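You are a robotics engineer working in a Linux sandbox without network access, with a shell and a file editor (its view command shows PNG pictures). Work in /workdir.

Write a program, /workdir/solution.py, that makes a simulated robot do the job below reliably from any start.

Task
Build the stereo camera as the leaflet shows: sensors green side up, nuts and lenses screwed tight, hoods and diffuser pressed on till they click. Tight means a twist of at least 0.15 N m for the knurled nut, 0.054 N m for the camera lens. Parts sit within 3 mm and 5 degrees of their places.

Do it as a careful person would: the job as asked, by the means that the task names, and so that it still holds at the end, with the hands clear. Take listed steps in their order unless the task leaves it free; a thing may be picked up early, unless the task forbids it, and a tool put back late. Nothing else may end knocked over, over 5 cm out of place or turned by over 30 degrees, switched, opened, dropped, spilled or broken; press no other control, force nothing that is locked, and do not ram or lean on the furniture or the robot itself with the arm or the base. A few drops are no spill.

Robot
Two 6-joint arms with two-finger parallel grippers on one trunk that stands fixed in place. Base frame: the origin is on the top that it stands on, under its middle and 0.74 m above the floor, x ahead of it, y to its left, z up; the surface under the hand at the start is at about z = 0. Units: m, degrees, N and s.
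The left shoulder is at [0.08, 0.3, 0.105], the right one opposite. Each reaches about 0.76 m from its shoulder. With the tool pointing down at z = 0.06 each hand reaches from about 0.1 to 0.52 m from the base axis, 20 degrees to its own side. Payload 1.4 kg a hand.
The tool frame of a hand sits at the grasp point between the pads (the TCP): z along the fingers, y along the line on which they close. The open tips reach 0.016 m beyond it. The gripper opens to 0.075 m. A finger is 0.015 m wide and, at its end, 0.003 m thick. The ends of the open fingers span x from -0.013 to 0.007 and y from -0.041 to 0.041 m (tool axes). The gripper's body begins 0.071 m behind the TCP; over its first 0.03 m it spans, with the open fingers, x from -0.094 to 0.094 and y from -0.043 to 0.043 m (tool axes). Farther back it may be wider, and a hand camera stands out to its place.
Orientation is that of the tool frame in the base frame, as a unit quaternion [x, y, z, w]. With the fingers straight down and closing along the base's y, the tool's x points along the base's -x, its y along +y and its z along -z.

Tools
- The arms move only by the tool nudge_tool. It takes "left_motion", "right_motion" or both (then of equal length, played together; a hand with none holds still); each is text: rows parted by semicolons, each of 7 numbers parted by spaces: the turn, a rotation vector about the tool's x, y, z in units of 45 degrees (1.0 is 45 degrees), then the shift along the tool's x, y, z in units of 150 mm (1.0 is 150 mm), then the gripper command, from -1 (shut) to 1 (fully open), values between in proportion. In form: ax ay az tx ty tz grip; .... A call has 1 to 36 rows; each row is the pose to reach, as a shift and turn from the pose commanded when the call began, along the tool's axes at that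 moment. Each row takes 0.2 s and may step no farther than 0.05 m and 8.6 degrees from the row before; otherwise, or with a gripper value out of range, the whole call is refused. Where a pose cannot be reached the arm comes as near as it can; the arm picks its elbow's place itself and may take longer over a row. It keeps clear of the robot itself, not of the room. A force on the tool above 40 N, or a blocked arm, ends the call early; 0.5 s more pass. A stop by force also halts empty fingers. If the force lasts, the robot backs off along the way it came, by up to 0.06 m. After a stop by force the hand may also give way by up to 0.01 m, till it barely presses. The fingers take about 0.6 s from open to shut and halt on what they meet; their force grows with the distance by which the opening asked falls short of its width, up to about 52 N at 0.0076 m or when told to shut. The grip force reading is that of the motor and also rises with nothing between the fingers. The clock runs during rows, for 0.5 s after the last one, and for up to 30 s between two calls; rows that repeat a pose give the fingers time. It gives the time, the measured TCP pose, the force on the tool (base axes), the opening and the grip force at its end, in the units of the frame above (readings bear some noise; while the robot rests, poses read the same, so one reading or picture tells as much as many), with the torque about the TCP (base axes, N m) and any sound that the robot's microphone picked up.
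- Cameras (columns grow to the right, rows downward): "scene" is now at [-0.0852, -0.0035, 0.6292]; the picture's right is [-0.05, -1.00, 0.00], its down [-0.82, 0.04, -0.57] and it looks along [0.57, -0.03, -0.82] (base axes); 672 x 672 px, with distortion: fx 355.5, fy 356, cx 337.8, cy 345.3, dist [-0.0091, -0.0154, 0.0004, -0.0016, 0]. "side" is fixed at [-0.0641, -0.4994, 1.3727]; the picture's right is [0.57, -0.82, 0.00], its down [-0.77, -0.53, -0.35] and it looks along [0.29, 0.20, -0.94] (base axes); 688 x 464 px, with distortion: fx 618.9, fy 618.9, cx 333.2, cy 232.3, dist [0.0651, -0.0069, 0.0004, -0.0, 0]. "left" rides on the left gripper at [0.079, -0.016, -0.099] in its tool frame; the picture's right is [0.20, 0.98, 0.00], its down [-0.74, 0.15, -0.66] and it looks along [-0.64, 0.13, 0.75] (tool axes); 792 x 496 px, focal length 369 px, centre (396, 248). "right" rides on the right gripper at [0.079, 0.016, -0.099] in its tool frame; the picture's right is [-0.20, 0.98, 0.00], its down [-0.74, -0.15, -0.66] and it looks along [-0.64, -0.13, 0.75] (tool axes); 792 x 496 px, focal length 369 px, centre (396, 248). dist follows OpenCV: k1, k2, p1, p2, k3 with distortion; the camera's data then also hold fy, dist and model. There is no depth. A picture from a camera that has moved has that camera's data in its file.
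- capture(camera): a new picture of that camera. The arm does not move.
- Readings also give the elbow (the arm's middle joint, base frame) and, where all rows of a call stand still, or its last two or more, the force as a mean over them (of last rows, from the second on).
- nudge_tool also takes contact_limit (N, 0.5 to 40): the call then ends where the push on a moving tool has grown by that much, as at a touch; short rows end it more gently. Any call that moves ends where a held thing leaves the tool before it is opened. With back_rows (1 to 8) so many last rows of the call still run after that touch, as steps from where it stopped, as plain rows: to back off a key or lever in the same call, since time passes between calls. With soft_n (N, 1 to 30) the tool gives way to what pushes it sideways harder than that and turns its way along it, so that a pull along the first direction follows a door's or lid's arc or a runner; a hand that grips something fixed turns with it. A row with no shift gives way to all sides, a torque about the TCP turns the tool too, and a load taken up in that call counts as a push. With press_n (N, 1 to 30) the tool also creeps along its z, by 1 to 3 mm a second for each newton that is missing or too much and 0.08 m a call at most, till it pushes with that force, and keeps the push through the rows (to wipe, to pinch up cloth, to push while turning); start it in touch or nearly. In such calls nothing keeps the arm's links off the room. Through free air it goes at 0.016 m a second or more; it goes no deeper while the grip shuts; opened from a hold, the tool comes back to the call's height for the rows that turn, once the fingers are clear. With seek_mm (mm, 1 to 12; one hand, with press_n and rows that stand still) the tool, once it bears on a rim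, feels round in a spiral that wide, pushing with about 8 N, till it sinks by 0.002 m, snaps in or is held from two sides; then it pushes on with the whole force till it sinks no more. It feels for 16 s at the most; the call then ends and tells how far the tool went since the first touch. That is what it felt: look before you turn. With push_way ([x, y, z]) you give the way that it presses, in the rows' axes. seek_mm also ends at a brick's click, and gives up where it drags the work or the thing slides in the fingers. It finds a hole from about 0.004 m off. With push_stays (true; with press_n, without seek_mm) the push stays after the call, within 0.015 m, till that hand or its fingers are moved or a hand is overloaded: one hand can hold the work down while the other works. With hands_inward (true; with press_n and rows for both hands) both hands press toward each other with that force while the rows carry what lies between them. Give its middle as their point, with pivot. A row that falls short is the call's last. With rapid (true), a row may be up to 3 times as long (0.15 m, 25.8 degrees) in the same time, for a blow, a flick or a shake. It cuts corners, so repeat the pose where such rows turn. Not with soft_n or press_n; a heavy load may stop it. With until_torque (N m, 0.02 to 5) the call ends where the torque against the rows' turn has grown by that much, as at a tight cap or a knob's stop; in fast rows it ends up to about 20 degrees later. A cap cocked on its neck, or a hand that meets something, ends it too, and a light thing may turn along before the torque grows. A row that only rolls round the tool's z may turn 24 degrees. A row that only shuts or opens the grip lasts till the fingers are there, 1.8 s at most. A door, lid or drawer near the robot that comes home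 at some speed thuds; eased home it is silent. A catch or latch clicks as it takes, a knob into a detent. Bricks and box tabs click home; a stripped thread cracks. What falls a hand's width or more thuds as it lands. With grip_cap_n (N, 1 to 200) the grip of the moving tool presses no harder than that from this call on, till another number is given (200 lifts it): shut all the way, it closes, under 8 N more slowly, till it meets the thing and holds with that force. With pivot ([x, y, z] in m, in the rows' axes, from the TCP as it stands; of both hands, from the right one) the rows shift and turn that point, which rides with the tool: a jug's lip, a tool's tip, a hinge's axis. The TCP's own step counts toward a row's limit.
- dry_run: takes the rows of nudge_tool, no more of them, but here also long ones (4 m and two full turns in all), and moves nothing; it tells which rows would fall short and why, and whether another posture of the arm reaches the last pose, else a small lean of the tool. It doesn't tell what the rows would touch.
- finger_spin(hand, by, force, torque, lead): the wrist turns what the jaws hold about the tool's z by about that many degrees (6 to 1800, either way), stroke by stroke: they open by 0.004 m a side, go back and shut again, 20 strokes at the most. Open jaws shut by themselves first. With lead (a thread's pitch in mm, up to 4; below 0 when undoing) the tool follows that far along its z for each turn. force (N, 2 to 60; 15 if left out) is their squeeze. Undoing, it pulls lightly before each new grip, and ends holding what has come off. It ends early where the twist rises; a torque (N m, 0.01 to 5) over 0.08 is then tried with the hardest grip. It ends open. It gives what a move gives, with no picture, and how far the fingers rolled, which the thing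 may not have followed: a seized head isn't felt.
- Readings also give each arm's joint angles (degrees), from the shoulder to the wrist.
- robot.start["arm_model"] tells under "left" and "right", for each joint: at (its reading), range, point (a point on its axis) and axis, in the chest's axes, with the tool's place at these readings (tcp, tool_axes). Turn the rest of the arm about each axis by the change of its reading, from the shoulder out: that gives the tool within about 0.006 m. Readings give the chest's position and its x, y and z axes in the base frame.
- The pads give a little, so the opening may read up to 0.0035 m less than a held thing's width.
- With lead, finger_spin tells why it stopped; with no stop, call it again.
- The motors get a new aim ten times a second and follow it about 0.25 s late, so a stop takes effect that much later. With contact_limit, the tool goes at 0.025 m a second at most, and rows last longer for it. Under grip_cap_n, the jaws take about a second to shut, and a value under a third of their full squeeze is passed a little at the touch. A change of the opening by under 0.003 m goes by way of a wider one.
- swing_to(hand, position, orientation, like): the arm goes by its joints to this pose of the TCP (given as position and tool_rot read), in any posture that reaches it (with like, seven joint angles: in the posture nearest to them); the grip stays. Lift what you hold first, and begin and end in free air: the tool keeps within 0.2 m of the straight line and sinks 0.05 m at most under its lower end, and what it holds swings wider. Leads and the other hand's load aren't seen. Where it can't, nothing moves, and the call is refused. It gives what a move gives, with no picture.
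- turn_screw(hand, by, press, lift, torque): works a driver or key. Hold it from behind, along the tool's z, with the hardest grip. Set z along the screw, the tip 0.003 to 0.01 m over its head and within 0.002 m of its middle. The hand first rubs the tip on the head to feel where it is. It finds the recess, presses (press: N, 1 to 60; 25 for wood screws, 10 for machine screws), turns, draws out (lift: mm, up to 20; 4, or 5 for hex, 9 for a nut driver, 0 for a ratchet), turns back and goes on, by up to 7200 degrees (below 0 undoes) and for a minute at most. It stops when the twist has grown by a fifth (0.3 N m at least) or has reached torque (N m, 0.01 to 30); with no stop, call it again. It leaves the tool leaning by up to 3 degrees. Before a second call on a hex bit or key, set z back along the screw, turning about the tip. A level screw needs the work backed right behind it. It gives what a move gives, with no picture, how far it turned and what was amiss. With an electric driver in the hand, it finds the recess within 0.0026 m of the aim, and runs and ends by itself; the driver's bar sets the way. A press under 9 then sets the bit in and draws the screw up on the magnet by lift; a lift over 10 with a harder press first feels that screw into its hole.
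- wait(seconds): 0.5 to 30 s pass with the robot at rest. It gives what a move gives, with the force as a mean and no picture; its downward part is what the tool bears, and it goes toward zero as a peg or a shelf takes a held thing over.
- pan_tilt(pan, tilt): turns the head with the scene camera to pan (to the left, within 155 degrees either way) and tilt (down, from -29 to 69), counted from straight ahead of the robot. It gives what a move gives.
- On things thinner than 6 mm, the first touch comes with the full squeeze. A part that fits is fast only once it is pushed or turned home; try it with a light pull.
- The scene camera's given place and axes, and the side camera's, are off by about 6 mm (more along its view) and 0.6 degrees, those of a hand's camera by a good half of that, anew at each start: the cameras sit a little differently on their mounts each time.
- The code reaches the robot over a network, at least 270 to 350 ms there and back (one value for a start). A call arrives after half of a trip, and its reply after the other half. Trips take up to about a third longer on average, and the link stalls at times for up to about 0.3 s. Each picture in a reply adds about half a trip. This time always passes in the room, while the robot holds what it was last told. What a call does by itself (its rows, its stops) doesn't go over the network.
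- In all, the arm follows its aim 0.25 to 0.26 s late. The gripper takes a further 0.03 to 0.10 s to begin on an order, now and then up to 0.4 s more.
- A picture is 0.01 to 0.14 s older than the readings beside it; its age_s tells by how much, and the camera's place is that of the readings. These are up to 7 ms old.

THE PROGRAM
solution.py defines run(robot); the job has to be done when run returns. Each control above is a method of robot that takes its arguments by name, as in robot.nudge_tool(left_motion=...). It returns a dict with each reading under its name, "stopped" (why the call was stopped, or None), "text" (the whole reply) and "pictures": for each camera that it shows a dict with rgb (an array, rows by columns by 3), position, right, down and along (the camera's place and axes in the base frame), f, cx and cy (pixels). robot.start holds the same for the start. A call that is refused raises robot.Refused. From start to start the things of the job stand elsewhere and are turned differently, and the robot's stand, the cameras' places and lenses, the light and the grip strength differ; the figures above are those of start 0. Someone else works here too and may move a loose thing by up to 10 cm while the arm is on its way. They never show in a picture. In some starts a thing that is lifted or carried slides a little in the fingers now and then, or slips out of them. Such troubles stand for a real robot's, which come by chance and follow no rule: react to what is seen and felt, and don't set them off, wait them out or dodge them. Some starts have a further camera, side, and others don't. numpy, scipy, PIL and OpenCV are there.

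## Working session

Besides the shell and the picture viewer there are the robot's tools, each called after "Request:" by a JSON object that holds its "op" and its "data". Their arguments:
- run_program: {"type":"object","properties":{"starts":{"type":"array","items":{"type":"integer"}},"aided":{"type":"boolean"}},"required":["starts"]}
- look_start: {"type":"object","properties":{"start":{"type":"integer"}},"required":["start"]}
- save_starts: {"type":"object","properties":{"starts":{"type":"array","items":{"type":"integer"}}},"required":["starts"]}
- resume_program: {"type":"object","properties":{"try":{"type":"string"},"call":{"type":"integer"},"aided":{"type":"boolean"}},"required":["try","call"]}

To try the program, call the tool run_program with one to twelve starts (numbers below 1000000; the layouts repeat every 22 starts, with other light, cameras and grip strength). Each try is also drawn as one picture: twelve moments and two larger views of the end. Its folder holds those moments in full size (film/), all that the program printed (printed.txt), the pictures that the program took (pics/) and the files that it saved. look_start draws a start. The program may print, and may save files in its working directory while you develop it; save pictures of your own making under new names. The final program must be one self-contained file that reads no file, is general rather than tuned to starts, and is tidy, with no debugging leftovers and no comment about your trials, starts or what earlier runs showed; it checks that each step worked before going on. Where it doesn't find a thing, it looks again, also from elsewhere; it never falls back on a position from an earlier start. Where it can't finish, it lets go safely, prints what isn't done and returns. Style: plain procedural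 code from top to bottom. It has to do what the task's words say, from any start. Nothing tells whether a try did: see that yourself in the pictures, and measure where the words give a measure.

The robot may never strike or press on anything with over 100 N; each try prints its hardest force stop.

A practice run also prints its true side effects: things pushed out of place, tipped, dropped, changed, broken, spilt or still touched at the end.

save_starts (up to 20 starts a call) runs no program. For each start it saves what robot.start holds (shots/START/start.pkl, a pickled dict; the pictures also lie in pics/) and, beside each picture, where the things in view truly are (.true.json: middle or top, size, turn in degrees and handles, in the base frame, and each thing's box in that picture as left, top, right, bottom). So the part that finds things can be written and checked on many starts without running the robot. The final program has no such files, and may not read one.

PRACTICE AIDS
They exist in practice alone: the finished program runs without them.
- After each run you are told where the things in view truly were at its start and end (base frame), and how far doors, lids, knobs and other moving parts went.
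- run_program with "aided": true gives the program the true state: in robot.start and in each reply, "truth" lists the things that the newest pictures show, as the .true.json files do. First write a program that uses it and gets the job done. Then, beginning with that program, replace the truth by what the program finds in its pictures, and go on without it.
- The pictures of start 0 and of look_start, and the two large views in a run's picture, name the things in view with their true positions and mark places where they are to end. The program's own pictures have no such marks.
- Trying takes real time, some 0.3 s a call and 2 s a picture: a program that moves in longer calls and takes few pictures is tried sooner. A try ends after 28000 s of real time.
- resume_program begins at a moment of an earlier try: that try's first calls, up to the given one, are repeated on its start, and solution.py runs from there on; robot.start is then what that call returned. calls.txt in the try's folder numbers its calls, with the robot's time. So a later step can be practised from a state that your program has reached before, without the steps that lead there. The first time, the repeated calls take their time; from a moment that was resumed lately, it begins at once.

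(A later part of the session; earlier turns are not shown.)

```bash
cd /workdir; cat src/i_plan.py src/j_steps.py
```

```text
# ---------------------------------------------------------------- planning grips

PITCHES = DEG * np.array([0, 12, 24, 35, 45, 55])
ROOM = 16.0  # how much wider than a part the fingers open


def grip_on(step, yaw, pitch, least=-np.inf):
    """The tool's pose on a part, with the lower corner of its fingertips at the step's height."""
    T = tool_down(0, 0, 0, yaw, pitch)
    x, y, _ = apply(T, (0, 0, 10))
    return pose(-x, -y, max(step.tip, least) - apply(T, [(6.4, 0, 15.1), (5, 0, TIP)])[:, 2].min()) @ T


def turns_of(kind):
    return [pose(yaw=yaw) for yaw in np.arange(0, 2 * np.pi - 0.01, kind.period or 15 * DEG)]


def strain(space, arm, poses, points):
    """How awkward it is for an arm to pass these poses; infinite if it cannot."""
    if any(slack(joints_for(arm.hand, T)) < -10 * DEG for T in poses):
        return np.inf
    joints = [joints_at(arm, T) for T in poses]
    least = min(slack(q) for q in joints)
    if least < 3 * DEG or any(intrusion(space, arm, q, points, tight=True) > 0 for q in joints):
        return np.inf
    hand = apply(poses[0], points)
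    crowding = np.mean(hand[:, 2] < map_at(space.wide, hand)) + np.mean(map_at(space.clutter, hand) * (hand[:, 2] < 30))
    return max(0, 1 - least / (14 * DEG)) + 0.1 * joints[0][5] ** 2 + 6 * crowding


def way_in(step, T):
    """The tool's poses for taking a part at T or setting it down: there, just clear of it, and farther out."""
    clear = min((step.kind.height - step.tip + 8) / -T[2, 2], 45)
    return [T @ pose(z=-distance) for distance in (0, clear / 2, clear)]


def way_home(step, work, place, turned, in_hand):
    """The tool's poses for building a part in: home, and over the work."""
    T = work @ pose(place, 0, step.home) @ turned @ inverse(in_hand)
    return [T, raised(T, step.entry - step.home + 9)]


def best_seat(world, space, arm, step, place, load):
    """The least strain with which a part can be built in as it is held, and its turn on the work."""
    work, points = known(world, world.work_kind)[0].spot.pose, hand_points(arm, load.width + 12)
    turns = turns_of(step.kind)
    strains = np.array([strain(space, arm, way_home(step, work, place, turned, load.pose), points) for turned in turns])
    if step.fix == "screw":
        strains += sum(0.25 * np.isinf(np.roll(strains, k)) for k in range(1, 9))
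    return strains.min(), turns[strains.argmin()]


def grips(world, step, pitch, rest):
    """Each arm with each way of holding a part at this pitch."""
    return [(arm, Record(kind=step.kind, width=width, pose=inverse(grip_on(step, yaw * DEG, pitch, 0.8 - rest))))
            for arm in world.arms.values() for yaw, width in step.holds]


def plan_pick(world, step, place):
    """Chooses thing, arm and grip. The plan names another arm's hand to pass it on to if it cannot go straight in."""
    things = known(world, step.kind)[:sum(other is step for other, _ in world.to_do)]
    spaces = [obstacles(world, thing, idle=True) for thing in things]
    seater, plans = None, []
    for pitch in PITCHES:
        for thing, space in zip(things, spaces):
            for arm, load in grips(world, step, pitch, thing.spot.pose[2, 3]):
                seat = np.inf
                if pitch <= 24 * DEG or (seater is None and pitch <= 45 * DEG) or (seater and seater.pitch == pitch):
                    seat = best_seat(world, space, arm, step, place, load)[0]
                if seat < np.inf and (seater is None or (seater.pitch == pitch and seat < seater.cost)):
                    seater = Record(arm=arm, pitch=pitch, cost=seat)
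                points = hand_points(arm, load.width + ROOM)
                for turned in turns_of(step.kind):
                    T = thing.spot.pose @ turned @ inverse(load.pose)
                    distance, angle = apart(tool_pose(arm), T)
                    cost = (strain(space, arm, way_in(step, T), points) + min(seat, 5) + pitch / (12 * DEG)
                            + min(distance, 200) / 600 + angle / 4
                            + 2 * sum(np.less(apart(T, U), (25, 10 * DEG)).all() for U in world.failed))
                    plans.append(Record(thing=thing, arm=arm, load=load, turned=turned, tool=T,
                                        cost=cost, direct=seat < np.inf))
        best = min(plans, key=lambda plan: plan.cost)
        if seater and best.cost < pitch / (12 * DEG) + 1.5:
            break
    if seater is None or best.cost == np.inf:
        raise Setback(f"the {step.kind.name} or its place is out of reach")
    best.seater = seater.arm
    return best


def plan_drop(world, space, arm, step, seater):
    """The tool's pose for setting its load down on bare table, where the seater can take it well."""
    room = CELL * cv2.distanceTransform(np.uint8(world.bare & world.table & (space.tight == 0)), cv2.DIST_L2, 3)
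    spots = map_points(room > step.kind.radius + 15, 10)
    awkward = (np.abs(length(spots - arm_base(seater.hand)[:2]) - 330) / 80
               + np.abs(length(spots - arm_base(arm.hand)[:2]) - 380) / 200 - np.minimum(map_at(room, spots), 90) / 25)
    points = hand_points(arm, arm.load.width + ROOM)
    for x, y in spots[np.argsort(awkward)[:40]]:
        poses = [pose(x, y, 0, yaw) @ inverse(arm.load.pose) for yaw in np.arange(0, 360, 20) * DEG]
        strains = [strain(space, arm, way_in(step, raised(T, 2)), points) for T in poses]
        if min(strains) < np.inf:
            return poses[np.argmin(strains)]
    raise Setback("there is no room to set the part down")


def plan_strokes(world, space, step, place):
    """The arm, its grip, and the yaws from which and to which it can best turn a part in its seat."""
    seat, step_angle, best = known(world, world.work_kind)[0].spot.pose @ pose(place, 0, step.home), 10 * DEG, None
    for pitch in PITCHES[:5]:
        for arm, load in grips(world, step, pitch, step.home):
            points = hand_points(arm, load.width + 12)
            free = [strain(space, arm, [raised(seat @ pose(yaw=k * step_angle) @ inverse(load.pose), z) for z in (0, 12)],
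                           points) < np.inf for k in range(36)]
            for first in np.flatnonzero(free):
                count = (free[first:] + free[:first] + [False]).index(False) - 1
                worth = min(count, 18) - pitch / (4 * DEG) + (apart(tool_pose(arm), seat)[0] < 120)
                if count >= 3 and (best is None or worth > best.worth):
                    best = Record(arm=arm, load=load, worth=worth,
                                  start=(first + count) * step_angle, span=count * step_angle)
        if best and best.worth >= 15 - pitch / (4 * DEG):
            break
    if best is None:
        raise Setback(f"the {step.kind.name} is out of reach for turning")
    return best


# ---------------------------------------------------------------- handling parts

def make_way(world, arm):
    """Folds the other arm up."""
    for other in world.arms.values():
        if other is not arm:
            tuck(world, other)


def go_over(world, space, arm, T, opening=None, way=UP):
    """Brings the hand to free air over T; returns the poses that lead down to it."""
    poses = ladder(space, arm, T, hand_points(arm, opening or arm.opening, arm.load), way)
    if not poses:
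        raise Setback("the place is out of reach")
    travel(world, space, arm, joints_at(arm, poses[-1]), opening)
    return poses[::-1]


def part_sigma(kind, place, angle):
    return place, place, place, angle, angle, 2 * angle if kind.period else 1e-3


def approach(world, step, place):
    """Goes to a part and looks, till a plan holds on the spot; returns that plan and the poses down to it."""
    plan, tried = None, len(world.failed)
    for _ in range(5):
        del world.failed[tried:]
        for kind in (world.work_kind, step.kind):
            if not known(world, kind):
                search(world, kind)
        last, plan = plan, plan_pick(world, step, place)
        arm, world.failed[tried:] = plan.arm, [plan.tool]
        make_way(world, arm)
        poses = go_over(world, obstacles(world), arm, way_in(step, plan.tool)[-1], plan.load.width + ROOM, -plan.tool[:3, 2])
        if last and last.arm is arm and plan.thing.shot is view.shot and apart(last.tool, plan.tool)[0] < 25:
            return plan, poses
        view = look(world, arm)
        observe(world, view, around=(plan.tool[:3, 3], 150))
        if plan.thing.shot is not view.shot:
            forget(world, [plan.thing])
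    raise Setback(f"no {step.kind.name} was where it seemed to be")


def pick(world, step, place):
    """Takes a part up; returns the plan by which it did."""
    plan, poses = approach(world, step, place)
    arm, kind = plan.arm, step.kind
    follow(world, arm, poses, step=12)
    view = look(world, arm)
    T, support, _ = fit_shape(view, kind.shape, plan.thing.spot.pose @ plan.turned, table_sigma(kind, 5, 1), search=10)
    if support < 0.45:
        plan.thing.trust -= 0.2
        raise Setback(f"the {kind.name} is not clear from close by")
    T = pose(*T[:3, 3], yaw_of(T))
    grip, middle, clear = way_in(step, T @ inverse(plan.load.pose))
    follow(world, arm, [clear, middle, grip @ pose(z=-4)], step=6)
    follow(world, arm, [grip], step=1.5)
    settle(world, arm, grip, within=1.0)
    set_opening(world, arm, 0, grip_cap_n=200)
    if abs(arm.opening - plan.load.width + 1.5) > 3.5:
        set_opening(world, arm, plan.load.width + ROOM)
        raise Setback(f"the fingers did not shut on the {kind.name} as they should")
    view = look(world, arm)
    T, support, _ = fit_shape(view, kind.shape, T, table_sigma(kind, 2, 1), search=6)
    arm.load = Record(kind=kind, width=plan.load.width, pose=inverse(view.tool) @ T, support=support)
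    forget(world, [plan.thing])
    world.failed.pop()
    follow(world, arm, [raised(grip, 10)], step=4)
    rise(world, obstacles(world), arm, -grip[:3, 2])
    return plan


def let_go(world, arm, way=UP, room=12):
    """Opens the fingers and takes the hand out."""
    width, arm.load = arm.load.width, None
    set_opening(world, arm, width + room)
    rise(world, obstacles(world), arm, way)


def find_load(arm, view):
    """Measures how the part sits in the fingers; it may have slid."""
    load, T = arm.load, view.tool @ arm.load.pose
    best = fit_shape(view, load.kind.shape, T, part_sigma(load.kind, 1, DEG), search=6)
    if best[1] < 0.85 * load.support:
        for slide, tilt in ((0, 0), (4, 0), (8, 0), (2, -8), (2, 8), (4, -18), (4, 18)):
            slid = view.tool @ twist((0, 0, slide, 0, tilt * DEG, 0)) @ load.pose
            fit = fit_shape(view, load.kind.shape, slid, part_sigma(load.kind, 3, 4 * DEG), search=10)
            best = fit if fit[1] > best[1] + 0.03 else best
    load.pose = inverse(view.tool) @ best[0]
    return best[0]


def set_down(world, arm, step, seater):
    """Stands the held part on the table."""
    find_load(arm, look(world, arm))
    space = obstacles(world)
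    grip = plan_drop(world, space, arm, step, seater)
    follow(world, arm, go_over(world, space, arm, grip @ pose(z=-10), way=-grip[:3, 2]), step=10)
    follow(world, arm, [raised(grip, 4), raised(grip, -2)], step=2)
    T = tool_pose(arm) @ arm.load.pose
    kind = Record(**{**vars(step.kind), "rest": 0.0})
    world.things.append(Record(kind=kind, spot=Record(pose=pose(*T[:2, 3], 0, yaw_of(T))), trust=1.0, shot=None))
    let_go(world, arm, -grip[:3, 2], ROOM)


def find_work(world, view, guess, others=()):
    """The work's pose as a hand's camera sees it from close by."""
    for search_by in (10, 30):
        T, support, _ = fit_shape(view, world.work_kind.shape, guess, (4, 4, 1.5, 0.5 * DEG, 0.5 * DEG, 1.5 * DEG),
                                  others, search=search_by)
        if support > 0.65:
            for work in known(world, world.work_kind):
                work.spot = Record(pose=pose(*T[:2, 3], 0, yaw_of(T)))
            world.work_yaw = yaw_of(T)
            return T
    raise Setback("the work is not where it was")


def line_up(world, arm, step, place):
    """Brings the held part just over its seat; returns the pose that the part is to have."""
    space, work = obstacles(world), known(world, world.work_kind)[0].spot.pose
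    cost, turned = best_seat(world, space, arm, step, place, arm.load)
    if cost == np.inf:
        set_down(world, arm, step, arm)
        raise Setback("the part cannot go in as it is held")
    seat, lift = pose(place, 0, step.home) @ turned, step.entry - step.home

    def tool_at(height):
        return raised(work @ seat, height) @ inverse(arm.load.pose)

    def measure():
        view = look(world, arm)
        return find_work(world, view, work, [(step.kind.shape, find_load(arm, view))])

    if step.kind.radius > 50:
        asides = [pose(*offset * work[:3, 1]) @ tool_at(lift + 16) for offset in (-50, 50)]
        first = min(asides, key=lambda T: strain(space, arm, [T], hand_points(arm, arm.opening)))
    else:
        first = tool_at(lift + 9)
    follow(world, arm, go_over(world, space, arm, first), step=8)
    sag = max(0, (arm.command - arm.reading)[2, 3])
    work = measure()
    if step.kind.radius > 50:
        follow(world, arm, [within_reach(arm, tool_at(lift + 9 + sag))], step=8)
    else:
        follow(world, arm, [tool_at(lift + 4 + sag)], step=1.5)
        work = measure()
    follow(world, arm, [tool_at(lift + 2.5 + sag)], step=1.5)
    settle(world, arm, tool_at(lift + 2.5))
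    return work @ seat


def height_over(arm, seat):
    """How far the held part is above its seat."""
    return (inverse(seat) @ tool_pose(arm) @ arm.load.pose)[2, 3]


def lower(world, arm, seat, height, step):
    play(world, arm, [reading_for(arm, raised(seat, height) @ inverse(arm.load.pose))], step=step)


def feel_in(world, arm, seat):
    """Lets the robot feel round for the way in; returns the seat where the part has then got to."""
    play(world, arm, [arm.command] * 2, press_n=3, seek_mm=3, push_way=list(-arm.command[2, :3]))
    take_aim(world, arm)
    return pose(*(tool_pose(arm) @ arm.load.pose - seat)[:2, 3]) @ seat


def slide_in(world, arm, step, seat):
    """Slides the held part down as far as it goes by itself; returns the seat as felt, or None if it sticks."""
    lift = step.entry - step.home
    for depth, pace, enough in ((lift - 7, 1, lift - step.lead), (step.stop - 6, 3, step.stop + 2.5)):
        lower(world, arm, seat, depth, pace)
        if height_over(arm, seat) > enough:
            felt = feel_in(world, arm, seat)
            if height_over(arm, seat) > enough or apart(felt, seat)[0] > 5:
                return None
            seat = felt
    return seat


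def held_in_seat(world, arm, step, place):
    """Whether a picture shows the held part in its seat. Pictures tell less along the line of sight."""
    view = look(world, arm)
    T = find_load(arm, view)
    work = find_work(world, view, known(world, world.work_kind)[0].spot.pose, [(step.kind.shape, T)])
    off = T[:3, 3] - apply(work, (place, 0, step.home + step.stop * (step.fix == "screw")))
    sight = T[:3, 3] - view.pose[:3, 3]
    return length(np.cross(off, sight)) / length(sight) < 2.2 and length(off) < 5


def press_home(world, arm, seat, clicks):
    """Presses the held part down till it clicks."""
    for depth in (8, 12, 17, 24):
        if world.clicks == clicks:
            lower(world, arm, seat, -depth, 1.5)
    lower(world, arm, seat, -1, 4)


def start_thread(world, arm, step, seat):
    """Gives the held part a first turn, pressing lightly, so that its thread takes."""
    space, points = obstacles(world), hand_points(arm, arm.load.width + 12)
    poses = []
    for angle in np.arange(7.5, 121, 7.5) * DEG:
        T = raised(seat, step.stop) @ pose(yaw=-angle) @ inverse(arm.load.pose)
        if strain(space, arm, [T], points) == np.inf:
            break
        poses.append(raised(T, -4))
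    if poses:
        follow(world, arm, poses + [raised(poses[-1], 3)])


def insert(world, arm, step, place):
    """Puts the held part in its seat and lets go of it."""
    clicks = world.clicks
    for _ in range(4):
        seat = slide_in(world, arm, step, line_up(world, arm, step, place))
        if seat is None:
            continue
        if step.fix == "click":
            press_home(world, arm, seat, clicks)
        if step.fix == "screw":
            start_thread(world, arm, step, seat)
        if world.clicks > clicks if step.fix == "click" else held_in_seat(world, arm, step, place):
            world.placed = True
            return let_go(world, arm)
    raise Setback(f"the {step.kind.name} did not go in")


def seen_in_seat(world, arm, step, place, heights):
    """Looks at a part in its seat; returns the seat's pose and the part's height over it."""
    view, work = look(world, arm), known(world, world.work_kind)[0].spot.pose
    home = pose(place, 0, step.home)
    seat = find_work(world, view, work, [(step.kind.shape, raised(work @ home, np.mean(heights)))]) @ home
    sigma = (0.3, 0.3, 3, 0.3 * DEG, 0.3 * DEG, DEG if step.kind.period else 1e-3)
    others = [(world.work_kind.shape, seat @ inverse(home))]
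    T, support, _ = max((fit_shape(view, step.kind.shape, raised(seat, z), sigma, others) for z in heights),
                        key=lambda fit: fit[1])
    if support < 0.35:
        world.placed = False
        raise Setback(f"the {step.kind.name} is not in its seat")
    return seat, (inverse(seat) @ T)[2, 3]


def stroke(world, arm, step, tool_at, span, near_home):
    """Turns the gripped part by up to span; returns how far it did, and whether the part has come tight."""
    angles = np.linspace(0, span, 2 + int(span / ((7.5 if near_home else 15) * DEG)))[1:]
    if play(world, arm, [reading_for(arm, tool_at(angle)) for angle in angles],
            until_torque=step.tight / 2, rapid=not near_home):
        return span, arm.torque[2] >= step.tight
    turned = min(np.linspace(0, span, 200), key=lambda angle: apart(tool_at(angle), tool_pose(arm))[1])
    for turned in np.arange(turned, min(turned + 36 * DEG, span + 3 * DEG), 3 * DEG):
        follow(world, arm, [tool_at(turned)] * 3)
        if arm.torque[2] >= step.tight:
            return turned, True
    return turned, False


def screw_in(world, step, place):
    """Turns a part that sits on its thread down, stroke by stroke, till it is tight."""
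    plan = plan_strokes(world, obstacles(world, idle=True), step, place)
    arm, opening, height = plan.arm, plan.load.width + 12, step.stop
    seat = known(world, world.work_kind)[0].spot.pose @ pose(place, 0, step.home)

    def tool_at(angle):
        return raised(seat, height) @ pose(yaw=plan.start - angle) @ inverse(plan.load.pose)

    make_way(world, arm)
    over = raised(tool_at(0), step.kind.height - step.tip + 5)
    follow(world, arm, go_over(world, obstacles(world), arm, over, opening), step=10)
    seat, height = seen_in_seat(world, arm, step, place, np.arange(0, step.stop + 3, 2))
    follow(world, arm, [tool_at(0)], step=4)
    for _ in range(int(12 * 2 * np.pi / plan.span)):
        seat, height = seen_in_seat(world, arm, step, place, height + np.array([-1.5, 0, 1]))
        follow(world, arm, [tool_at(0)], step=2)
        settle(world, arm, tool_at(0), within=1.5)
        set_opening(world, arm, 0, grip_cap_n=step.squeeze)
        if arm.opening < plan.load.width - 6:
            raise Setback(f"the fingers missed the {step.kind.name}")
        turned, tight = stroke(world, arm, step, tool_at, plan.span, height < 1.8)
        set_opening(world, arm, opening)
        if tight and seen_in_seat(world, arm, step, place, (-1, 0, 1))[1] < 1:
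            return
        follow(world, arm, [tool_at(angle) for angle in np.linspace(turned, 0, 2 + int(turned / (18 * DEG)))[1:]], rapid=True)
    raise Setback(f"the {step.kind.name} did not come tight")


def mark_built(world, step, place):
    """Adds a part to the model of the work."""
    before = world.work_kind
    colour = "orange" if step.kind.name == "front plate" else before.colour
    world.work_kind = kind_of(before.name, colour, before.shape + shifted(step.kind.shape, place, step.home), period=np.pi)
    for work in known(world, before):
        work.kind = world.work_kind
    world.to_do.pop(0)


def build_in(world, step, place):
    """Fetches a part, puts it in its place and makes it fast."""
    while not world.placed:
        holding = [arm for arm in world.arms.values() if arm.load]
        if holding:
            insert(world, holding[0], step, place)
            if step.fix != "screw":
                seen_in_seat(world, holding[0], step, place, (0, 2))
        else:
            plan = pick(world, step, place)
            if not plan.direct:
                set_down(world, plan.arm, step, plan.seater)
    if step.fix == "screw":
        screw_in(world, step, place)
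    world.placed = False
    mark_built(world, step, place)


def recover(world):
    """Takes the hands out of the way and looks at the table again."""
    for arm in world.arms.values():
        if not arm.load and arm.opening < 60:
            set_opening(world, arm, arm.opening + 12)
        tuck(world, arm)
    look_round(world)


def stand_down(world):
    """Sets down what a hand still holds, folds the arms up and turns the head to the work."""
    for arm in world.arms.values():
        with suppress(Setback, world.robot.Refused):
            if arm.load:
                set_down(world, arm, world.to_do[0][0], arm)
        with suppress(Setback, world.robot.Refused):
            tuck(world, arm)
    for work in known(world, world.work_kind):
        world.robot.pan_tilt(pan=np.arctan2(work.spot.pose[1, 3], work.spot.pose[0, 3]) / DEG, tilt=58)


def run(robot):
    world, setbacks = new_world(robot), 0
    while world.to_do and setbacks < 6:
        try:
            if not world.surveyed:
                survey(world)
            elif setbacks:
                recover(world)
            build_in(world, *world.to_do[0])
            setbacks = 0
        except (Setback, robot.Refused) as setback:
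            print("Setback:", setback)
            setbacks += 1
    stand_down(world)
    if world.to_do:
        print("Not done:", ", ".join(step.kind.name for step, _ in world.to_do))
    else:
        print("The camera is built.")
```

```bash
cd /workdir; cat dev/wrap.py dev/off.py dev/t_plan.py dev/t_p.py dev/t_f.py dev/lg.sh dev/build.py dev/t_map.py dev/truth.py; ls runs | tail -30; nproc; free -g
```

```text
"""logging wrapper round core (development only)"""
import os
os.environ['OMP_NUM_THREADS']=os.environ['OPENBLAS_NUM_THREADS']='1'
from dv import *
import resource,core,gzip,traceback,glob,json
cv2.setNumThreads(1)
G=Record(R=None,w=None,depth=0,stop=None)
def P(*a): print(f'[{G.R.n} {G.R.t:.0f}s]'+' '*G.depth,*a)
def f1(x): return '('+' '.join(f'{v:.1f}' for v in np.ravel(x))+')'
def hook(name,before=None,after=None):
    f=getattr(core,name)
    def g(*a,**k):
        if before: before(*a,**k)
        r=f(*a,**k)
        if after: after(r,*a,**k)
        return r
    setattr(core,name,g)
def ck(w,tag):
    r=w.robot; w.robot=None
    with gzip.open(f'w{G.R.n}.pkl.gz','wb',1) as f: pickle.dump(w,f)
    w.robot=r
def restore(path,robot):
    w=pickle.load(gzip.open(path,'rb')); w.robot=robot; by={s.kind.name:s for s in core.STEPS}; w.to_do=[(by[s.kind.name],p) for s,p in w.to_do]
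    for t in w.things:
        if t.kind.name!='back plate' and t.kind.rest==core.KINDS[t.kind.name].rest: t.kind=core.KINDS[t.kind.name]
    w.__dict__.setdefault('failed',[])
    return w
def things(w):
    out=[]
    for t in w.things:
        d=[(length((T-t.spot.pose)[:2,3]),k.name) for k,T in G.true]; e,nm=min(d) if d else (0,'')
        out.append(f"{t.kind.name.split()[-1][:4]}{t.trust*100:.0f}"+(f':{e:.0f}' if nm==t.kind.name and e<40 else f'@{t.spot.pose[0,3]:.0f},{t.spot.pose[1,3]:.0f}'))
    return ' '.join(out)
def tr(w,name):
    if not G.R.truth: return ''
    return ' '.join(f"T{f1(np.array(t['centre'])*1000)}y{t['yaw']:.0f}t{t['tilt']}" for t in tlist(G.R.truth) if NAMES.get(t['name'])==name)
def install():
    def b_build(w,step,place):
        G.w=w
        if G.stop and G.stop(w): raise SystemExit
        ck(w,''); P('=====',step.kind.name,place,f'cpu{time.process_time():.0f}',time.strftime('%H:%M'),f'{resource.getrusage(0).ru_maxrss//1024}MB')
    hook('build_in',b_build)
    hook('look_round',None,lambda r,w,**k: P('round',things(w),'leaflet',f1(w.leaflet[:2,3]),f'{yaw_of(w.leaflet)/DEG:.0f}'))
    hook('calibrate_arm',None,lambda r,w,a: P('calibrated',a.hand,f1(a.error[:10]/DEG),f1(a.error[10:13]),'mount',f1((a.mount-a.given_mount)[:3,3]),'misfit',f1(np.percentile(core.calibrate(w),[50,90,100]))))
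    hook('observe',None,lambda r,w,v,**k: v.shot.owner.hand and P(' observe',v.shot.owner.hand,r,sum(t.shot is v.shot for t in w.things),'of',len(w.things)))
    hook('plan_pick',None,lambda p,w,s,pl: P(' plan',p.arm.hand,f'pitch {np.arccos(-p.tool[2,2])/DEG:.0f} q6 {core.joints_at(p.arm,p.tool)[5]/DEG:.0f} w{p.load.width} cost {p.cost:.1f}',p.direct,f1(p.tool[:3,3]),f'trust {p.thing.trust:.2f}'))
    hook('pick',None,lambda p,w,s,pl: P(' picked',f'open {p.arm.opening:.1f} su {p.arm.load.support:.2f}',f1(v6(inverse(p.load.pose)@p.arm.load.pose))))
    def b_load(a,v): G.lp=a.load.pose
    hook('find_load',b_load,lambda r,a,v: P('  load',f1(v6(inverse(G.lp)@a.load.pose)),f'su {G.fit[1]:.2f}'))
    def a_fit(r,v,shape,T,sigma,others=(),**k):
        G.fit=r; G.sus=[] if shape[0].a>100 and len(shape)!=8 else getattr(G,'sus',[])+[r[1]]; caller=sys._getframe(2).f_code.co_name
        if v.shot.owner.hand and r[1]>.4:
            pickle.dump(dict(n=G.lastcap,caller=caller,shape=shape,T0=T,T=r[0],su=r[1],others=list(others),pose=v.pose,tool=v.tool,opening=v.opening,built=17-len(G.w.to_do) if G.w else 0),G.fits); G.fits.flush()
    hook('fit_shape',None,a_fit)
    hook('find_work',None,lambda r,w,v,g,o=(): G.quiet or P('  work',f1(v6(inverse(g)@r)),f'su {G.fit[1]:.2f}'))
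    G.quiet=False
    def state(a,seat): return f1(v6(inverse(seat)@core.tool_pose(a)@a.load.pose))+' F'+f1(a.force)
    hook('line_up',None,lambda r,w,a,s,p: P('  lined',state(a,r),'cmd',f1((a.command-a.reading)[:3,3])))
    hook('lower',None,lambda r,w,a,seat,h,st: P(f'  lower {h:.1f}',state(a,seat)))
    hook('set_down',lambda *a: P(' set down'))
    hook('search',lambda w,k: P(' search',k.name))
    def b_seen(*a): G.quiet=True
    def a_seen(r,w,a,s,p,h): G.quiet=False; P(f'  seen z {r[1]:.2f} su {max(G.sus):.2f}')
    hook('seen_in_seat',b_seen,a_seen)
    hook('plan_strokes',lambda w,*a: ck(w,''),lambda p,*a: P(' strokes',p.arm.hand,f'pitch {np.arccos(-p.load.pose[2,2])/DEG:.0f} span {p.span/DEG:.0f}'))
    hook('stroke',None,lambda r,w,a,*x: P('   stroke',f'{r[0]/DEG:.0f}',r[1],'M',a.torque,f'open {a.opening:.1f}'))
    def b_held(*a): G.quiet=True
    def a_held(r,w,a,s,p):
        G.quiet=False; T=G.view.tool@a.load.pose; off=(inverse(G.work@pose(p,0,s.home+s.stop*(s.fix=='screw')))@T)[:3,3]; ray=G.work[:3,:3].T@(T-G.view.pose)[:3,3]; ray/=length(ray)
        P('  held',r,f1(off),f'along {off@ray:.1f} across {length(np.cross(off,ray)):.1f}')
    hook('held_in_seat',b_held,a_held)
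    hook('feel_in',None,lambda r,w,a,seat: P('  felt',state(a,seat)))
    def a_work(r,w,v,*a): G.work=r; G.view=v
    hook('find_work',None,a_work)
    hook('recover',lambda w: ck(w,''))
    init=core.Setback.__init__
    def new(s,*a): init(s,*a); P('SETBACK',*a,[f.name for f in traceback.extract_stack()[:-1] if f.name!='g'][-5:])
    core.Setback.__init__=new
class Log(Rec):
    def __getattr__(s,k):
        f=getattr(s.r,k)
        def g(**kw):
            r=f(**kw); s.n+=1; s.last=r
            if k=='dry_run':
                if 'fall short' in r['text']: P('   dry',r['text'][-130:])
                return r
            s.t=r.get('time',s.t)
            if r.get('truth'):
                s.truth=r['truth']
                if s.n<70:
                    for t in tlist(s.truth):
                        if t['name'] in NAMES and not any(length((tpose(t)[1]-T)[:2,3])<5 for k_,T in G.true): G.true.append(tpose(t))
            extra={a:b for a,b in r.items() if a not in s.start and a not in('taken','stops so far') and 'allow a turn' not in a and a not in('truth','pictures') and 'mean force' not in a and not a.startswith('stop')}
            if (r.get('stopped') or extra) and 'seek_mm' not in kw or 'gave up' in str(r.get('stopped')): P('   !!',k,str(r.get('stopped'))[:110],str(extra)[:200])
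            if k=='nudge_tool' and 'until_torque' not in kw and kw.get('left_motion',kw.get('right_motion')).count(';')==2 and sys._getframe(3).f_code.co_name in('stroke',):
                h='left' if 'left_motion' in kw else 'right'; P('   twist',r[h+'_wrist_torque'],r[h+'_opening'])
            if 'left_opening' in r: G.op=[r['left_opening'],r['right_opening']]
            if k=='capture': G.lastcap=s.n; G.caps.write(json.dumps([s.n,kw['camera'],*G.op])+'\n'); G.caps.flush()
            return r
        return g
def main(robot,resume=None,stop=None,body=None):
    tofile(); R=G.R=Log(robot); G.true=[]; G.op=[robot.start['left_opening'],robot.start['right_opening']]; G.stop=stop; G.caps=open('caps.txt','w'); G.fits=open('fits.pkl','wb'); install()
    try:
        if resume:
            R.n=int(resume.split('/w')[-1].split('.')[0]); w=restore(resume,R); core.note(w,robot.start)
            if body: return body(w)
            core.new_world=lambda r: w; w.surveyed=True
        core.run(R)
    except SystemExit: pass
    except BaseException: traceback.print_exc(file=sys.stdout)
    P('end',f'cpu{time.process_time():.0f}')
"""offline helpers"""
from dv import *
import json,glob
from sheet import sheet
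class Fake:
    def __init__(s,start): s.start=start
    def capture(s,camera): return {'pictures':s.start['pictures']}
def start_world(n):
    d=pickle.load(open(f'/workdir/shots/{n}/start.pkl','rb')); w=new_world(Fake(d)); return w
def truths(n):
    out={}
    for f in glob.glob(f'/workdir/shots/{n}/pics/*.true.json'):
        for t in json.load(open(f))['things']: out[(t['name'],tuple(t['centre']))]=t
    return list(out.values())
class FileBot:
    def __init__(s,png): s.png=png
    def capture(s,camera):
        d=json.load(open(s.png[:-4]+'.json')); d['rgb']=cv2.imread(s.png)[:,:,::-1].copy(); return {'pictures':{camera:d}}
def file_view(w,png,opening=None):
    name=png[:-4].split('_')[-1]; w.robot=FileBot(png); o=w.head if name=='scene' else w.arms[name]
    if opening is not None: o.opening=opening
    return look(w,o)
class Ideal(Fake):
    def __init__(s,start):
        s.start=start; s.r={k:v for k,v in start.items() if k!='pictures'}; s.r['stopped']=None; s.rows=0
    def pan_tilt(s,**k): return s.r
    def nudge_tool(s,**k):
        h='left' if 'left_motion' in k else 'right'; rows=np.array([list(map(float,r.split())) for r in k[h+'_motion'].split(';')]); s.rows+=len(rows)
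        T=frame(Rotation.from_quat(s.r[h+'_tool_rot']).as_matrix(),1000*np.array(s.r[h+'_position']))@twist(np.r_[rows[-1,3:6]*150,rows[-1,:3]*45*DEG])
        s.r[h+'_tool_rot']=Rotation.from_matrix(T[:3,:3]).as_quat(); s.r[h+'_position']=T[:3,3]/1000; s.r[h+'_opening']=(rows[-1,6]+1)*.0375; return s.r
def draw_map(w,space=None,extra=()):
    space=space or obstacles(w); im=np.zeros((*w.bare.shape,3),np.uint8); im[w.table]=40; im[w.seen&~w.bare&w.table]=(120,120,0); im[w.bare]=(70,110,140); im[space.tight>0]=(255,255,255); im[space.tight>=140]=(255,0,0)
    P=np.c_[map_points(np.ones_like(w.bare),1),np.full(w.bare.size,20),np.ones(w.bare.size)]
    for f in w.solids: im[((P@f.T).max(1)<0).reshape(w.bare.shape)]//=np.uint8([1,3,1]); im[((P@f.T).max(1)<0).reshape(w.bare.shape),2]=200
    im=np.ascontiguousarray(im.transpose(1,0,2)[::-1,::-1]); return im[30:620,100:850]
import wrap
def run_view(run,n,ckpt=None):
    """the view taken at call n of a run, with the last checkpoint's world"""
    d=f'/workdir/runs/{run}'; cks=sorted(int(f.split('/w')[-1].split('.')[0]) for f in glob.glob(d+'/w*.gz'))
    w=wrap.restore(f'{d}/w{ckpt or max([c for c in cks if c<=n] or cks[:1])}.pkl.gz',None)
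    caps=[json.loads(l) for l in open(d+'/caps.txt')]; fs=sorted(glob.glob(d+'/pics/*.png'),key=lambda f:int(os.path.basename(f).split('_')[0]))[-len(caps):]
    i=max(j for j,c in enumerate(caps) if c[0]<=n); c=caps[i]; assert c[1] in fs[i],(c,fs[i])
    return w,file_view(w,fs[i],None if c[1]=='scene' else 1000*(c[2 if c[1]=='left' else 3] or .036))
import os
def fits_of(run):
    out=[]; f=open(f'/workdir/runs/{run}/fits.pkl','rb')
    while True:
        try: out.append(pickle.load(f))
        except Exception: return out
def pic_file(run,n,cache={}):
    if run not in cache:
        d=f'/workdir/runs/{run}'; caps=[json.loads(l) for l in open(d+'/caps.txt')]
        fs=sorted(glob.glob(d+'/pics/*.png'),key=lambda f:int(os.path.basename(f).split('_')[0]))[-len(caps):]
        cache[run]={c[0]:f for c,f in zip(caps,fs)}
    return cache[run][n]
def fit_view(run,f):
    png=pic_file(run,f['n']); d=json.load(open(png[:-4]+'.json')); rgb=cv2.imread(png)[:,:,::-1].copy()
    v=Record(rgb=rgb,f=d['f'],centre=np.array([d['cx'],d['cy']])-.5,smooth=cv2.GaussianBlur(np.sqrt(rgb.astype(np.float32)+8)*16,(0,0),.7),tool=f['tool'],opening=f['opening'])
    place_camera(v,f['pose']); v.covered=gripper_mask(v,v.tool,v.opening); return v
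from off import *
import os,traceback
def world_of(n):
    f=f'/tmp/w{n}.pkl'; d=pickle.load(open(f'/workdir/shots/{n}/start.pkl','rb'))
    if os.path.exists(f): w=load(f,Ideal(d)); note(w,w.robot.r)
    else:
        w=new_world(Ideal(d)); v=look(w,w.head); w.leaflet=find_leaflet([cover(w,v)]); observe(w,v); map_room(w); save(w,f)
    for a in w.arms.values(): a.command=a.reading
    old=w.things; w.things=[]; w.to_do=[(s,p) for s in STEPS for p in s.places]
    for m in (n,n+22) if n+22<40 else (n,):
      for t in truths(m):
        if t['name'] in NAMES:
            k,T=tpose(t)
            if not any(length((h.spot.pose-T)[:2,3])<25 for h in w.things) and m==n: w.things.append(Record(kind=k,spot=Record(pose=T),trust=1,shot=None))
    for h in old:
        if not any(length((h.spot.pose-o.spot.pose)[:2,3])<35 for o in w.things): w.things.append(h)
    w.bare|=widened(np.uint8(~w.seen|(heights_of([(h.kind.shape,h.spot.pose) for h in old])>0)),12)>0
    return w
for n in map(int,sys.argv[1:]):
    w=world_of(n); t=time.time(); o=f'{n}: '
    for a in w.arms.values(): tuck(w,a)
    while w.to_do:
        step,place=w.to_do[0]; o+=step.kind.name.split()[-1][:4]+' '
        try:
            for i in range(3):
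                if not known(w,step.kind): raise Setback('unknown')
                p=plan_pick(w,step,place); a=p.arm; make_way(w,a)
                o+=f'{a.hand[0]}{np.arccos(-p.tool[2,2])/DEG:.0f}'
                poses=go_over(w,obstacles(w),a,way_in(step,p.tool)[-1],p.load.width+ROOM,-p.tool[:3,2]); follow(w,a,poses+[p.tool],opening=p.load.width); a.load=p.load; forget(w,[p.thing]); rise(w,obstacles(w),a,-p.tool[:3,2])
                sp=obstacles(w)
                if p.direct:
                    c,tu=best_seat(w,sp,a,step,place,a.load); H=way_home(step,known(w,w.work_kind)[0].spot.pose,place,tu,a.load.pose); follow(w,a,go_over(w,sp,a,H[1])+[H[0]]); let_go(w,a); break
                g=plan_drop(w,sp,a,step,p.seater); follow(w,a,go_over(w,sp,a,g@pose(z=-10),way=-g[:3,2])+[g]); T=tool_pose(a)@a.load.pose; w.things.append(Record(kind=step.kind,spot=Record(pose=T),trust=2,shot=None)); let_go(w,a); o+='>'
            if step.fix=='screw': s=plan_strokes(w,obstacles(w,idle=True),step,place); o+=f'[{s.arm.hand[0]}{np.arccos(-s.load.pose[2,2])/DEG:.0f}/{s.span/DEG:.0f}]'
        except Setback as e:
            o+=f'!!{e}'.upper() if 'unknown' not in str(e) else '?'
            for a in w.arms.values(): a.load=None
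        o+=' '; mark_built(w,step,place)
    print(o,f'{time.time()-t:.0f}s rows {w.robot.rows}')
"""t_p.py RUN n... : sheet of the pictures taken at (or last before) these calls"""
from off import *
ims=[]
for a in sys.argv[1:]:
    if '_' in a: run=a; caps=[json.loads(l)[0] for l in open(f'/workdir/runs/{run}/caps.txt')]; continue
    n=max(c for c in caps if c<=int(a)); im=cv2.imread(pic_file(run,n))[:,:,::-1].copy()
    im=cv2.resize(im,(int(im.shape[1]*420/im.shape[0]),420)); cv2.putText(im,str(n),(5,20),0,.7,(255,255,0),2); ims.append(im)
rows=[[]]
for im in ims:
    if sum(i.shape[1] for i in rows[-1])+im.shape[1]>1700: rows.append([])
    rows[-1].append(im)
rows=[np.hstack(r) for r in rows]; W=max(r.shape[1] for r in rows)
cv2.imwrite('/workdir/view/c.png',np.vstack([np.pad(r,((0,0),(0,W-r.shape[1]),(0,0))) for r in rows])[:,:,::-1])
from off import *
ims=[]; F={}
for a in sys.argv[2:]:
    if '_' in a: run=a; F=fits_of(run); continue
    fs=[f for f in F if f['n']==int(a)]
    if not fs: ims.append(cv2.resize(cv2.imread(pic_file(run,int(a)))[:,:,::-1],None,fx=2,fy=2)[200:800,400:1200]); continue
    v=fit_view(run,fs[0]); best={}
    for f in fs:
        k=len(f['shape']),f['shape'][0].a
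        if f['su']>best.get(k,{'su':0})['su']: best[k]=f
    print(a,[(f['caller'],round(f['su'],2)) for f in best.values()])
    overlay(v,[(f['shape'],f['T']) for f in best.values()],'/tmp/o'); im=cv2.imread('/tmp/o.png')[:,:,::-1]; ims.append(im if sys.argv[1]=='full' else im[200:800,400:1200])
sheet(ims,2,'../view/c.png',.55 if sys.argv[1]=='full' else 1)
#!/bin/bash
# lg.sh RUN from to [exclude-regex] [width]
awk -v a=$2 -v b=$3 '{ if (match($0,/^\[[0-9]+/)) n=substr($0,2,RLENGTH-1)+0; if (n>=a && n<=b) print }' /workdir/runs/$1/out.txt | grep -v -E "${4:-observe|Setback:|round}" | cut -c1-${5:-170}
import glob,sys
src=''.join(open(f).read() for f in sorted(glob.glob('/workdir/src/*.py')))
open('/workdir/dev/core.py','w').write(src)
if len(sys.argv)>1: open('/workdir/solution.py','w').write(src)
from off import *
ims=[]
for n in map(int,sys.argv[1:]):
    d=pickle.load(open(f'/workdir/shots/{n}/start.pkl','rb')); w=new_world(Ideal(d)); t=time.time()
    look_round(w,True); t1=time.time()
    for a in w.arms.values(): tuck(w,a)
    print(n,f'{t1-t:.1f} {time.time()-t1:.1f}',len(w.things),w.robot.rows,[round(a.rest[0]/DEG) for a in w.arms.values()]); ims.append(draw_map(w))
    w.robot=None; pickle.dump(w,open(f'/tmp/w{n}.pkl','wb'))
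sheet(ims,4,'/workdir/view/a.png',.6)
import json,glob,pickle,numpy as np
def things(s):
    out={}
    for f in glob.glob(f'/workdir/shots/{s}/pics/*.true.json'):
        for t in json.load(open(f))['things']:
            out[(t['name'],tuple(t['centre']))]=t
    return list(out.values())
if __name__=='__main__':
  for s in range(0,26):
    T=things(s); d=pickle.load(open(f'/workdir/shots/{s}/start.pkl','rb'))
    bp=[t for t in T if t['name']=='camera back plate'][0]
    fp=[t for t in T if t['name']=='orange front plate'][0]
    print(s,len(T),'back',bp['centre'][:2],bp['yaw'],'front',fp['centre'][:2],fp['yaw'],'side' in d['pictures'],d['left_position'],d['right_position'],d['head pan, tilt'])
  names={}
  for s in range(40):
    for t in things(s): names.setdefault(t['name'],set()).add((tuple(t['size']),tuple(t['foot_top_z']),t['tilt']))
  for k,v in names.items(): print(k,v)
013_start13
014_start13
015_start13
016_start13
017_start13
018_start13
019_start13
020_start0
020_start13
020_start3
020_start8
021_start13
022_start13
022_start3
023_start13
023_start3
024_start13
024_start3
025_start0
025_start1
025_start10
025_start11
025_start13
025_start2
025_start4
025_start5
025_start6
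025_start7
025_start8
025_start9
2
               total        used        free      shared  buff/cache   available
Mem:               3           0           3           0           0           3
Swap:              0           0           0
```

View /workdir/start0/pics/000_side.png

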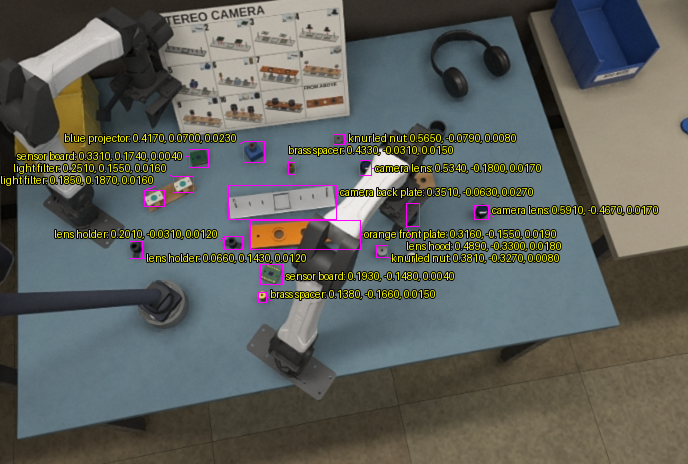

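```bash
cd /workdir; cat dev/dv.py dev/t_wall.py dev/t_stat.py dev/sheet.py; ls runs/025_start7 | head -30; cp -r src src_025; df -h /workdir | tail -1
```

```text
"""development helpers"""
import sys,pickle,copy,time,numpy as np,cv2
import core
from core import *
np.set_printoptions(precision=2,suppress=True,linewidth=190)
NAMES={'camera back plate':'back plate','sensor board':'sensor board','light filter':'light filter','lens holder':'lens holder','brass spacer':'spacer','blue projector':'projector','orange front plate':'front plate','knurled nut':'nut','camera lens':'lens','lens hood':'hood','white diffuser':'diffuser'}
class Rec:
    def __init__(s,robot): s.r=robot; s.start=robot.start; s.Refused=robot.Refused; s.last=robot.start; s.truth=robot.start.get('truth'); s.n=0; s.log=[]; s.t=robot.start.get('time',0)
    def __getattr__(s,k):
        f=getattr(s.r,k)
        def g(**kw):
            r=f(**kw); s.n+=1; s.last=r; s.t=r.get('time',s.t)
            if r.get('truth'): s.truth=r['truth']
            s.log.append((k,kw,dict(r)))
            extra={a:b for a,b in r.items() if a not in s.start and a not in('taken','stops so far') and 'allow a turn' not in a and a not in('truth','pictures') and 'mean force' not in a}
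            if r.get('stopped') or extra: print('   !!',s.n,k,r.get('stopped'),{a:b for a,b in extra.items() if not a.startswith('stop')})
            return r
        return g
def tofile(): sys.stdout=open('out.txt','w',buffering=1)
def tlist(t): return t['things'] if isinstance(t,dict) else t
def tpose(t):
    k=KINDS[NAMES[t['name']]]; return k,pose(t['centre'][0]*1000,t['centre'][1]*1000,k.rest,t['yaw']*DEG)
def merge_truth(w,tr):
    for t in tlist(tr):
        if t['name'] not in NAMES: continue
        k,T=tpose(t)
        if not any(h.kind.name==k.name and length((h.spot.pose-T)[:2,3])<20 for h in w.things): w.things.append(Record(kind=k,spot=Record(pose=T),true=T))
def v6(T): v=untwist(T); return np.r_[v[:3],v[3:]/DEG]
def overlay(view,items,name,z=2,crop=None):
    im=cv2.resize(view.rgb,None,fx=z,fy=z,interpolation=cv2.INTER_CUBIC)
    for i,(shape,T) in enumerate(items):
        for x,y in visible_edges(view,shape,T,items[:i]+items[i+1:])[1]: cv2.circle(im,(int((x+.5)*z),int((y+.5)*z)),1,[(255,0,255),(0,255,0),(255,255,0)][i%3],-1)
    if crop: im=im[crop[1]*z:crop[3]*z,crop[0]*z:crop[2]*z]
    cv2.imwrite(name+'.png',im[:,:,::-1])
def save(w,name):
    r=w.robot; w.robot=None; pickle.dump(w,open(name,'wb')); w.robot=r
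def load(name,robot):
    w=pickle.load(open(name,'rb')); w.robot=robot; return w
def goj(w,a,T,**kw):
    q=joints_for(a.hand,reading_for(a,T)); assert slack(q)>0,(q/DEG)
    return play(w,a,by_joints(a.hand,joints_for(a.hand,a.command),q),**kw)
def refit(w,v,search=12):
    out=[]
    for h in sorted(w.things,key=lambda h:'plate' not in h.kind.name):
        if h.spot is None: continue
        px,d=project(v,h.spot.pose[None,:3,3]); big='plate' in h.kind.name
        if not big and (not in_picture(v,px)[0] or d[0]>450): continue
        if len(visible_edges(v,h.kind.shape,h.spot.pose)[0])<(100 if big else 15): continue
        sig=(10,10,5,2*DEG,2*DEG,4*DEG) if big else (10,10,1,.5*DEG,.5*DEG,4*DEG if h.kind.period else 1e-3)
        T,su,_=fit_shape(v,h.kind.shape,h.spot.pose,sig,search=search*(2 if big else 1),reaches=(8,6,4,3,2,2,1.5) if big else (4,3,2,1.5))
        out.append(f'{h.kind.name[:6]} {su:.2f}')
        if su>0.5:
            add_sighting(w,v,h,T)
            if big: calibrate(w); refresh(v)
    if w.sightings: m=calibrate(w); refresh(v); print('  refit',out,'misfit',np.percentile(m,[50,90,100]))
from off import *
for s in [0,1,2,4,5,6,7,8,9,10,11,13]:
    run=f'025_start{s}'; n=min(int(f.split('/w')[-1].split('.')[0]) for f in glob.glob(f'../runs/{run}/w*.gz'))
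    w,v=run_view(run,n-4,n); wall=w.solids[1][0]; out=-wall[:3]
    # wall tones
    c=wall[3]*out; t=np.cross(UP,out); P=np.array([c+t*a+UP*z for a in np.arange(-900,900,20) for z in (40,80,120,160)])
    cover(w,v); px,d=project(v,P); ok=in_picture(v,px)&(d>100); tn=v.tones[px[ok,1].astype(int),px[ok,0].astype(int)]
    rect=cv2.minAreaRect(np.float32(map_points(w.table)))
    print(s,f'wall yaw {np.arctan2(out[1],out[0])/DEG:.0f} d {wall[3]:.0f} leaflet yaw {(yaw_of(w.leaflet)-np.arctan2(out[1],out[0]))/DEG:.0f} dist {wall[3]-out@w.leaflet[:3,3]:.0f} along {t@(w.leaflet[:3,3]-np.r_[rect[0],0]):.0f} table {rect[1][0]:.0f}x{rect[1][1]:.0f}',np.percentile(tn,[15,50,85],axis=0).T.ravel())
import re,sys,glob,collections
ev=collections.defaultdict(list)
for f in sorted(glob.glob('/workdir/runs/'+sys.argv[1]+'*/out.txt')):
    s=f.split('start')[1].split('/')[0]; kind=None; cur=None
    for l in open(f):
        m=re.search(r'===== (.*?) -?\d',l)
        if m: kind=m.group(1)
        m=re.search(r'(lined|lower \S+|felt|touch) \((\S+) (\S+) (\S+) .*F\(\S+ \S+ (\S+)\)',l)
        if m:
            if m.group(1)=='lined': cur=[s+':']; ev[kind].append(cur)
            elif cur: cur.append(('s' if m.group(1)=='felt' else 't' if m.group(1)=='touch' else '')+f"{float(m.group(4)):.1f}"+('!' if float(m.group(5))>3 else ''))
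        m=re.search(r'held (\S+) .* along (\S+) across (\S+)',l)
        if m and cur: cur.append(f"{m.group(1)[0]}{m.group(2)}/{m.group(3)}")
for k,v in ev.items(): print(k,' | '.join(' '.join(c) for c in v)); print()
import cv2,numpy as np
def sheet(ims,cols,path,scale=1,labels=None):
    ims=[cv2.resize(np.ascontiguousarray(i),None,fx=scale,fy=scale,interpolation=cv2.INTER_CUBIC if scale>1 else cv2.INTER_AREA) for i in ims]
    H=max(i.shape[0] for i in ims); W=max(i.shape[1] for i in ims)
    rows=(len(ims)+cols-1)//cols; out=np.zeros((rows*H,cols*W,3),np.uint8)
    for k,i in enumerate(ims):
        if i.ndim==2: i=np.dstack([i]*3)
        y,x=k//cols*H,k%cols*W; out[y:y+i.shape[0],x:x+i.shape[1]]=i
        cv2.putText(out,str(labels[k] if labels else k),(x+4,y+16),0,.55,(255,255,0),1,cv2.LINE_AA)
    cv2.imwrite(path,out[:,:,::-1])
calls.txt
caps.txt
film
film.png
fits.pkl
out.txt
pics
printed.txt
solution.py
w108.pkl.gz
w117.pkl.gz
w132.pkl.gz
w157.pkl.gz
w183.pkl.gz
w214.pkl.gz
w244.pkl.gz
w288.pkl.gz
w319.pkl.gz
w344.pkl.gz
w393.pkl.gz
w432.pkl.gz
w459.pkl.gz
w539.pkl.gz
w585.pkl.gz
w60.pkl.gz
w661.pkl.gz
w705.pkl.gz
w751.pkl.gz
w778.pkl.gz
w824.pkl.gz
/dev/vda        252G  3.9G   78G   5% /
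```

```bash
cd /workdir/runs; for s in 0 1 2 4 5 6 7 8 9 10 11 13; do echo "-- $s"; awk '/=====/{k=$4" "$5} /picked/{p=$1$2} /left the tool/{print "   ",k,"picked",p,"slip",$1$2}' 025_start$s/out.txt; done; grep -h "  load" 025_start{0,2,11}/out.txt | awk '{gsub(/[()]/,""); if ($6>1.5||$6<-1.5||$4>1.5||$4<-1.5||$8>3||$8<-3) print}' | head -20; for s in 7 10; do tail -3 025_start$s/out.txt; done; grep ===== 025_start7/out.txt | cut -c1-70
```

```text
-- 0
    sensor board picked [109220s] slip [111225s]
-- 1
-- 2
    nut 108 picked [362634s] slip [463838s]
    nut 108 picked [486879s] slip [489889s]
    hood -60 picked [8441585s] slip [9391778s]
-- 4
-- 5
-- 6
-- 7
-- 8
-- 9
-- 10
-- 11
    sensor board picked [72159s] slip [74165s]
-- 13
[848 1590s]   load 0.3 -0.6 -13.4 -1.0 0.4 0.0 su 0.50
[920 1741s]   seen z 1.48 su 0.99
The camera is built.
[924 1748s] end cpu110
[893 1608s]   seen z 1.65 su 0.99
The camera is built.
[896 1614s] end cpu108
[60 147s] ===== sensor board -60 cpu63 20:28 190MB
[96 226s] ===== sensor board -60 cpu65 20:29 190MB
[117 270s] ===== sensor board -60 cpu66 20:30 190MB
[132 303s] ===== sensor board 60 cpu67 20:31 190MB
[157 340s] ===== light filter -60 cpu68 20:32 190MB
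[183 376s] ===== light filter 60 cpu70 20:33 190MB
[214 421s] ===== lens holder -60 cpu72 20:34 190MB
[244 465s] ===== lens holder 60 cpu74 20:34 190MB
[288 549s] ===== projector 0 cpu77 20:36 190MB
[319 600s] ===== spacer -108 cpu78 20:37 190MB
[344 638s] ===== spacer 108 cpu80 20:38 190MB
[393 715s] ===== front plate 0 cpu84 20:39 190MB
[432 791s] ===== nut -108 cpu86 20:41 190MB
[539 1001s] ===== nut 108 cpu91 20:48 190MB
[661 1242s] ===== lens -60 cpu95 20:57 190MB
[751 1430s] ===== lens 60 cpu100 21:03 190MB
[824 1586s] ===== hood -60 cpu104 21:07 190MB
[852 1628s] ===== hood 60 cpu106 21:08 190MB
[881 1670s] ===== diffuser 0 cpu108 21:09 190MB
```

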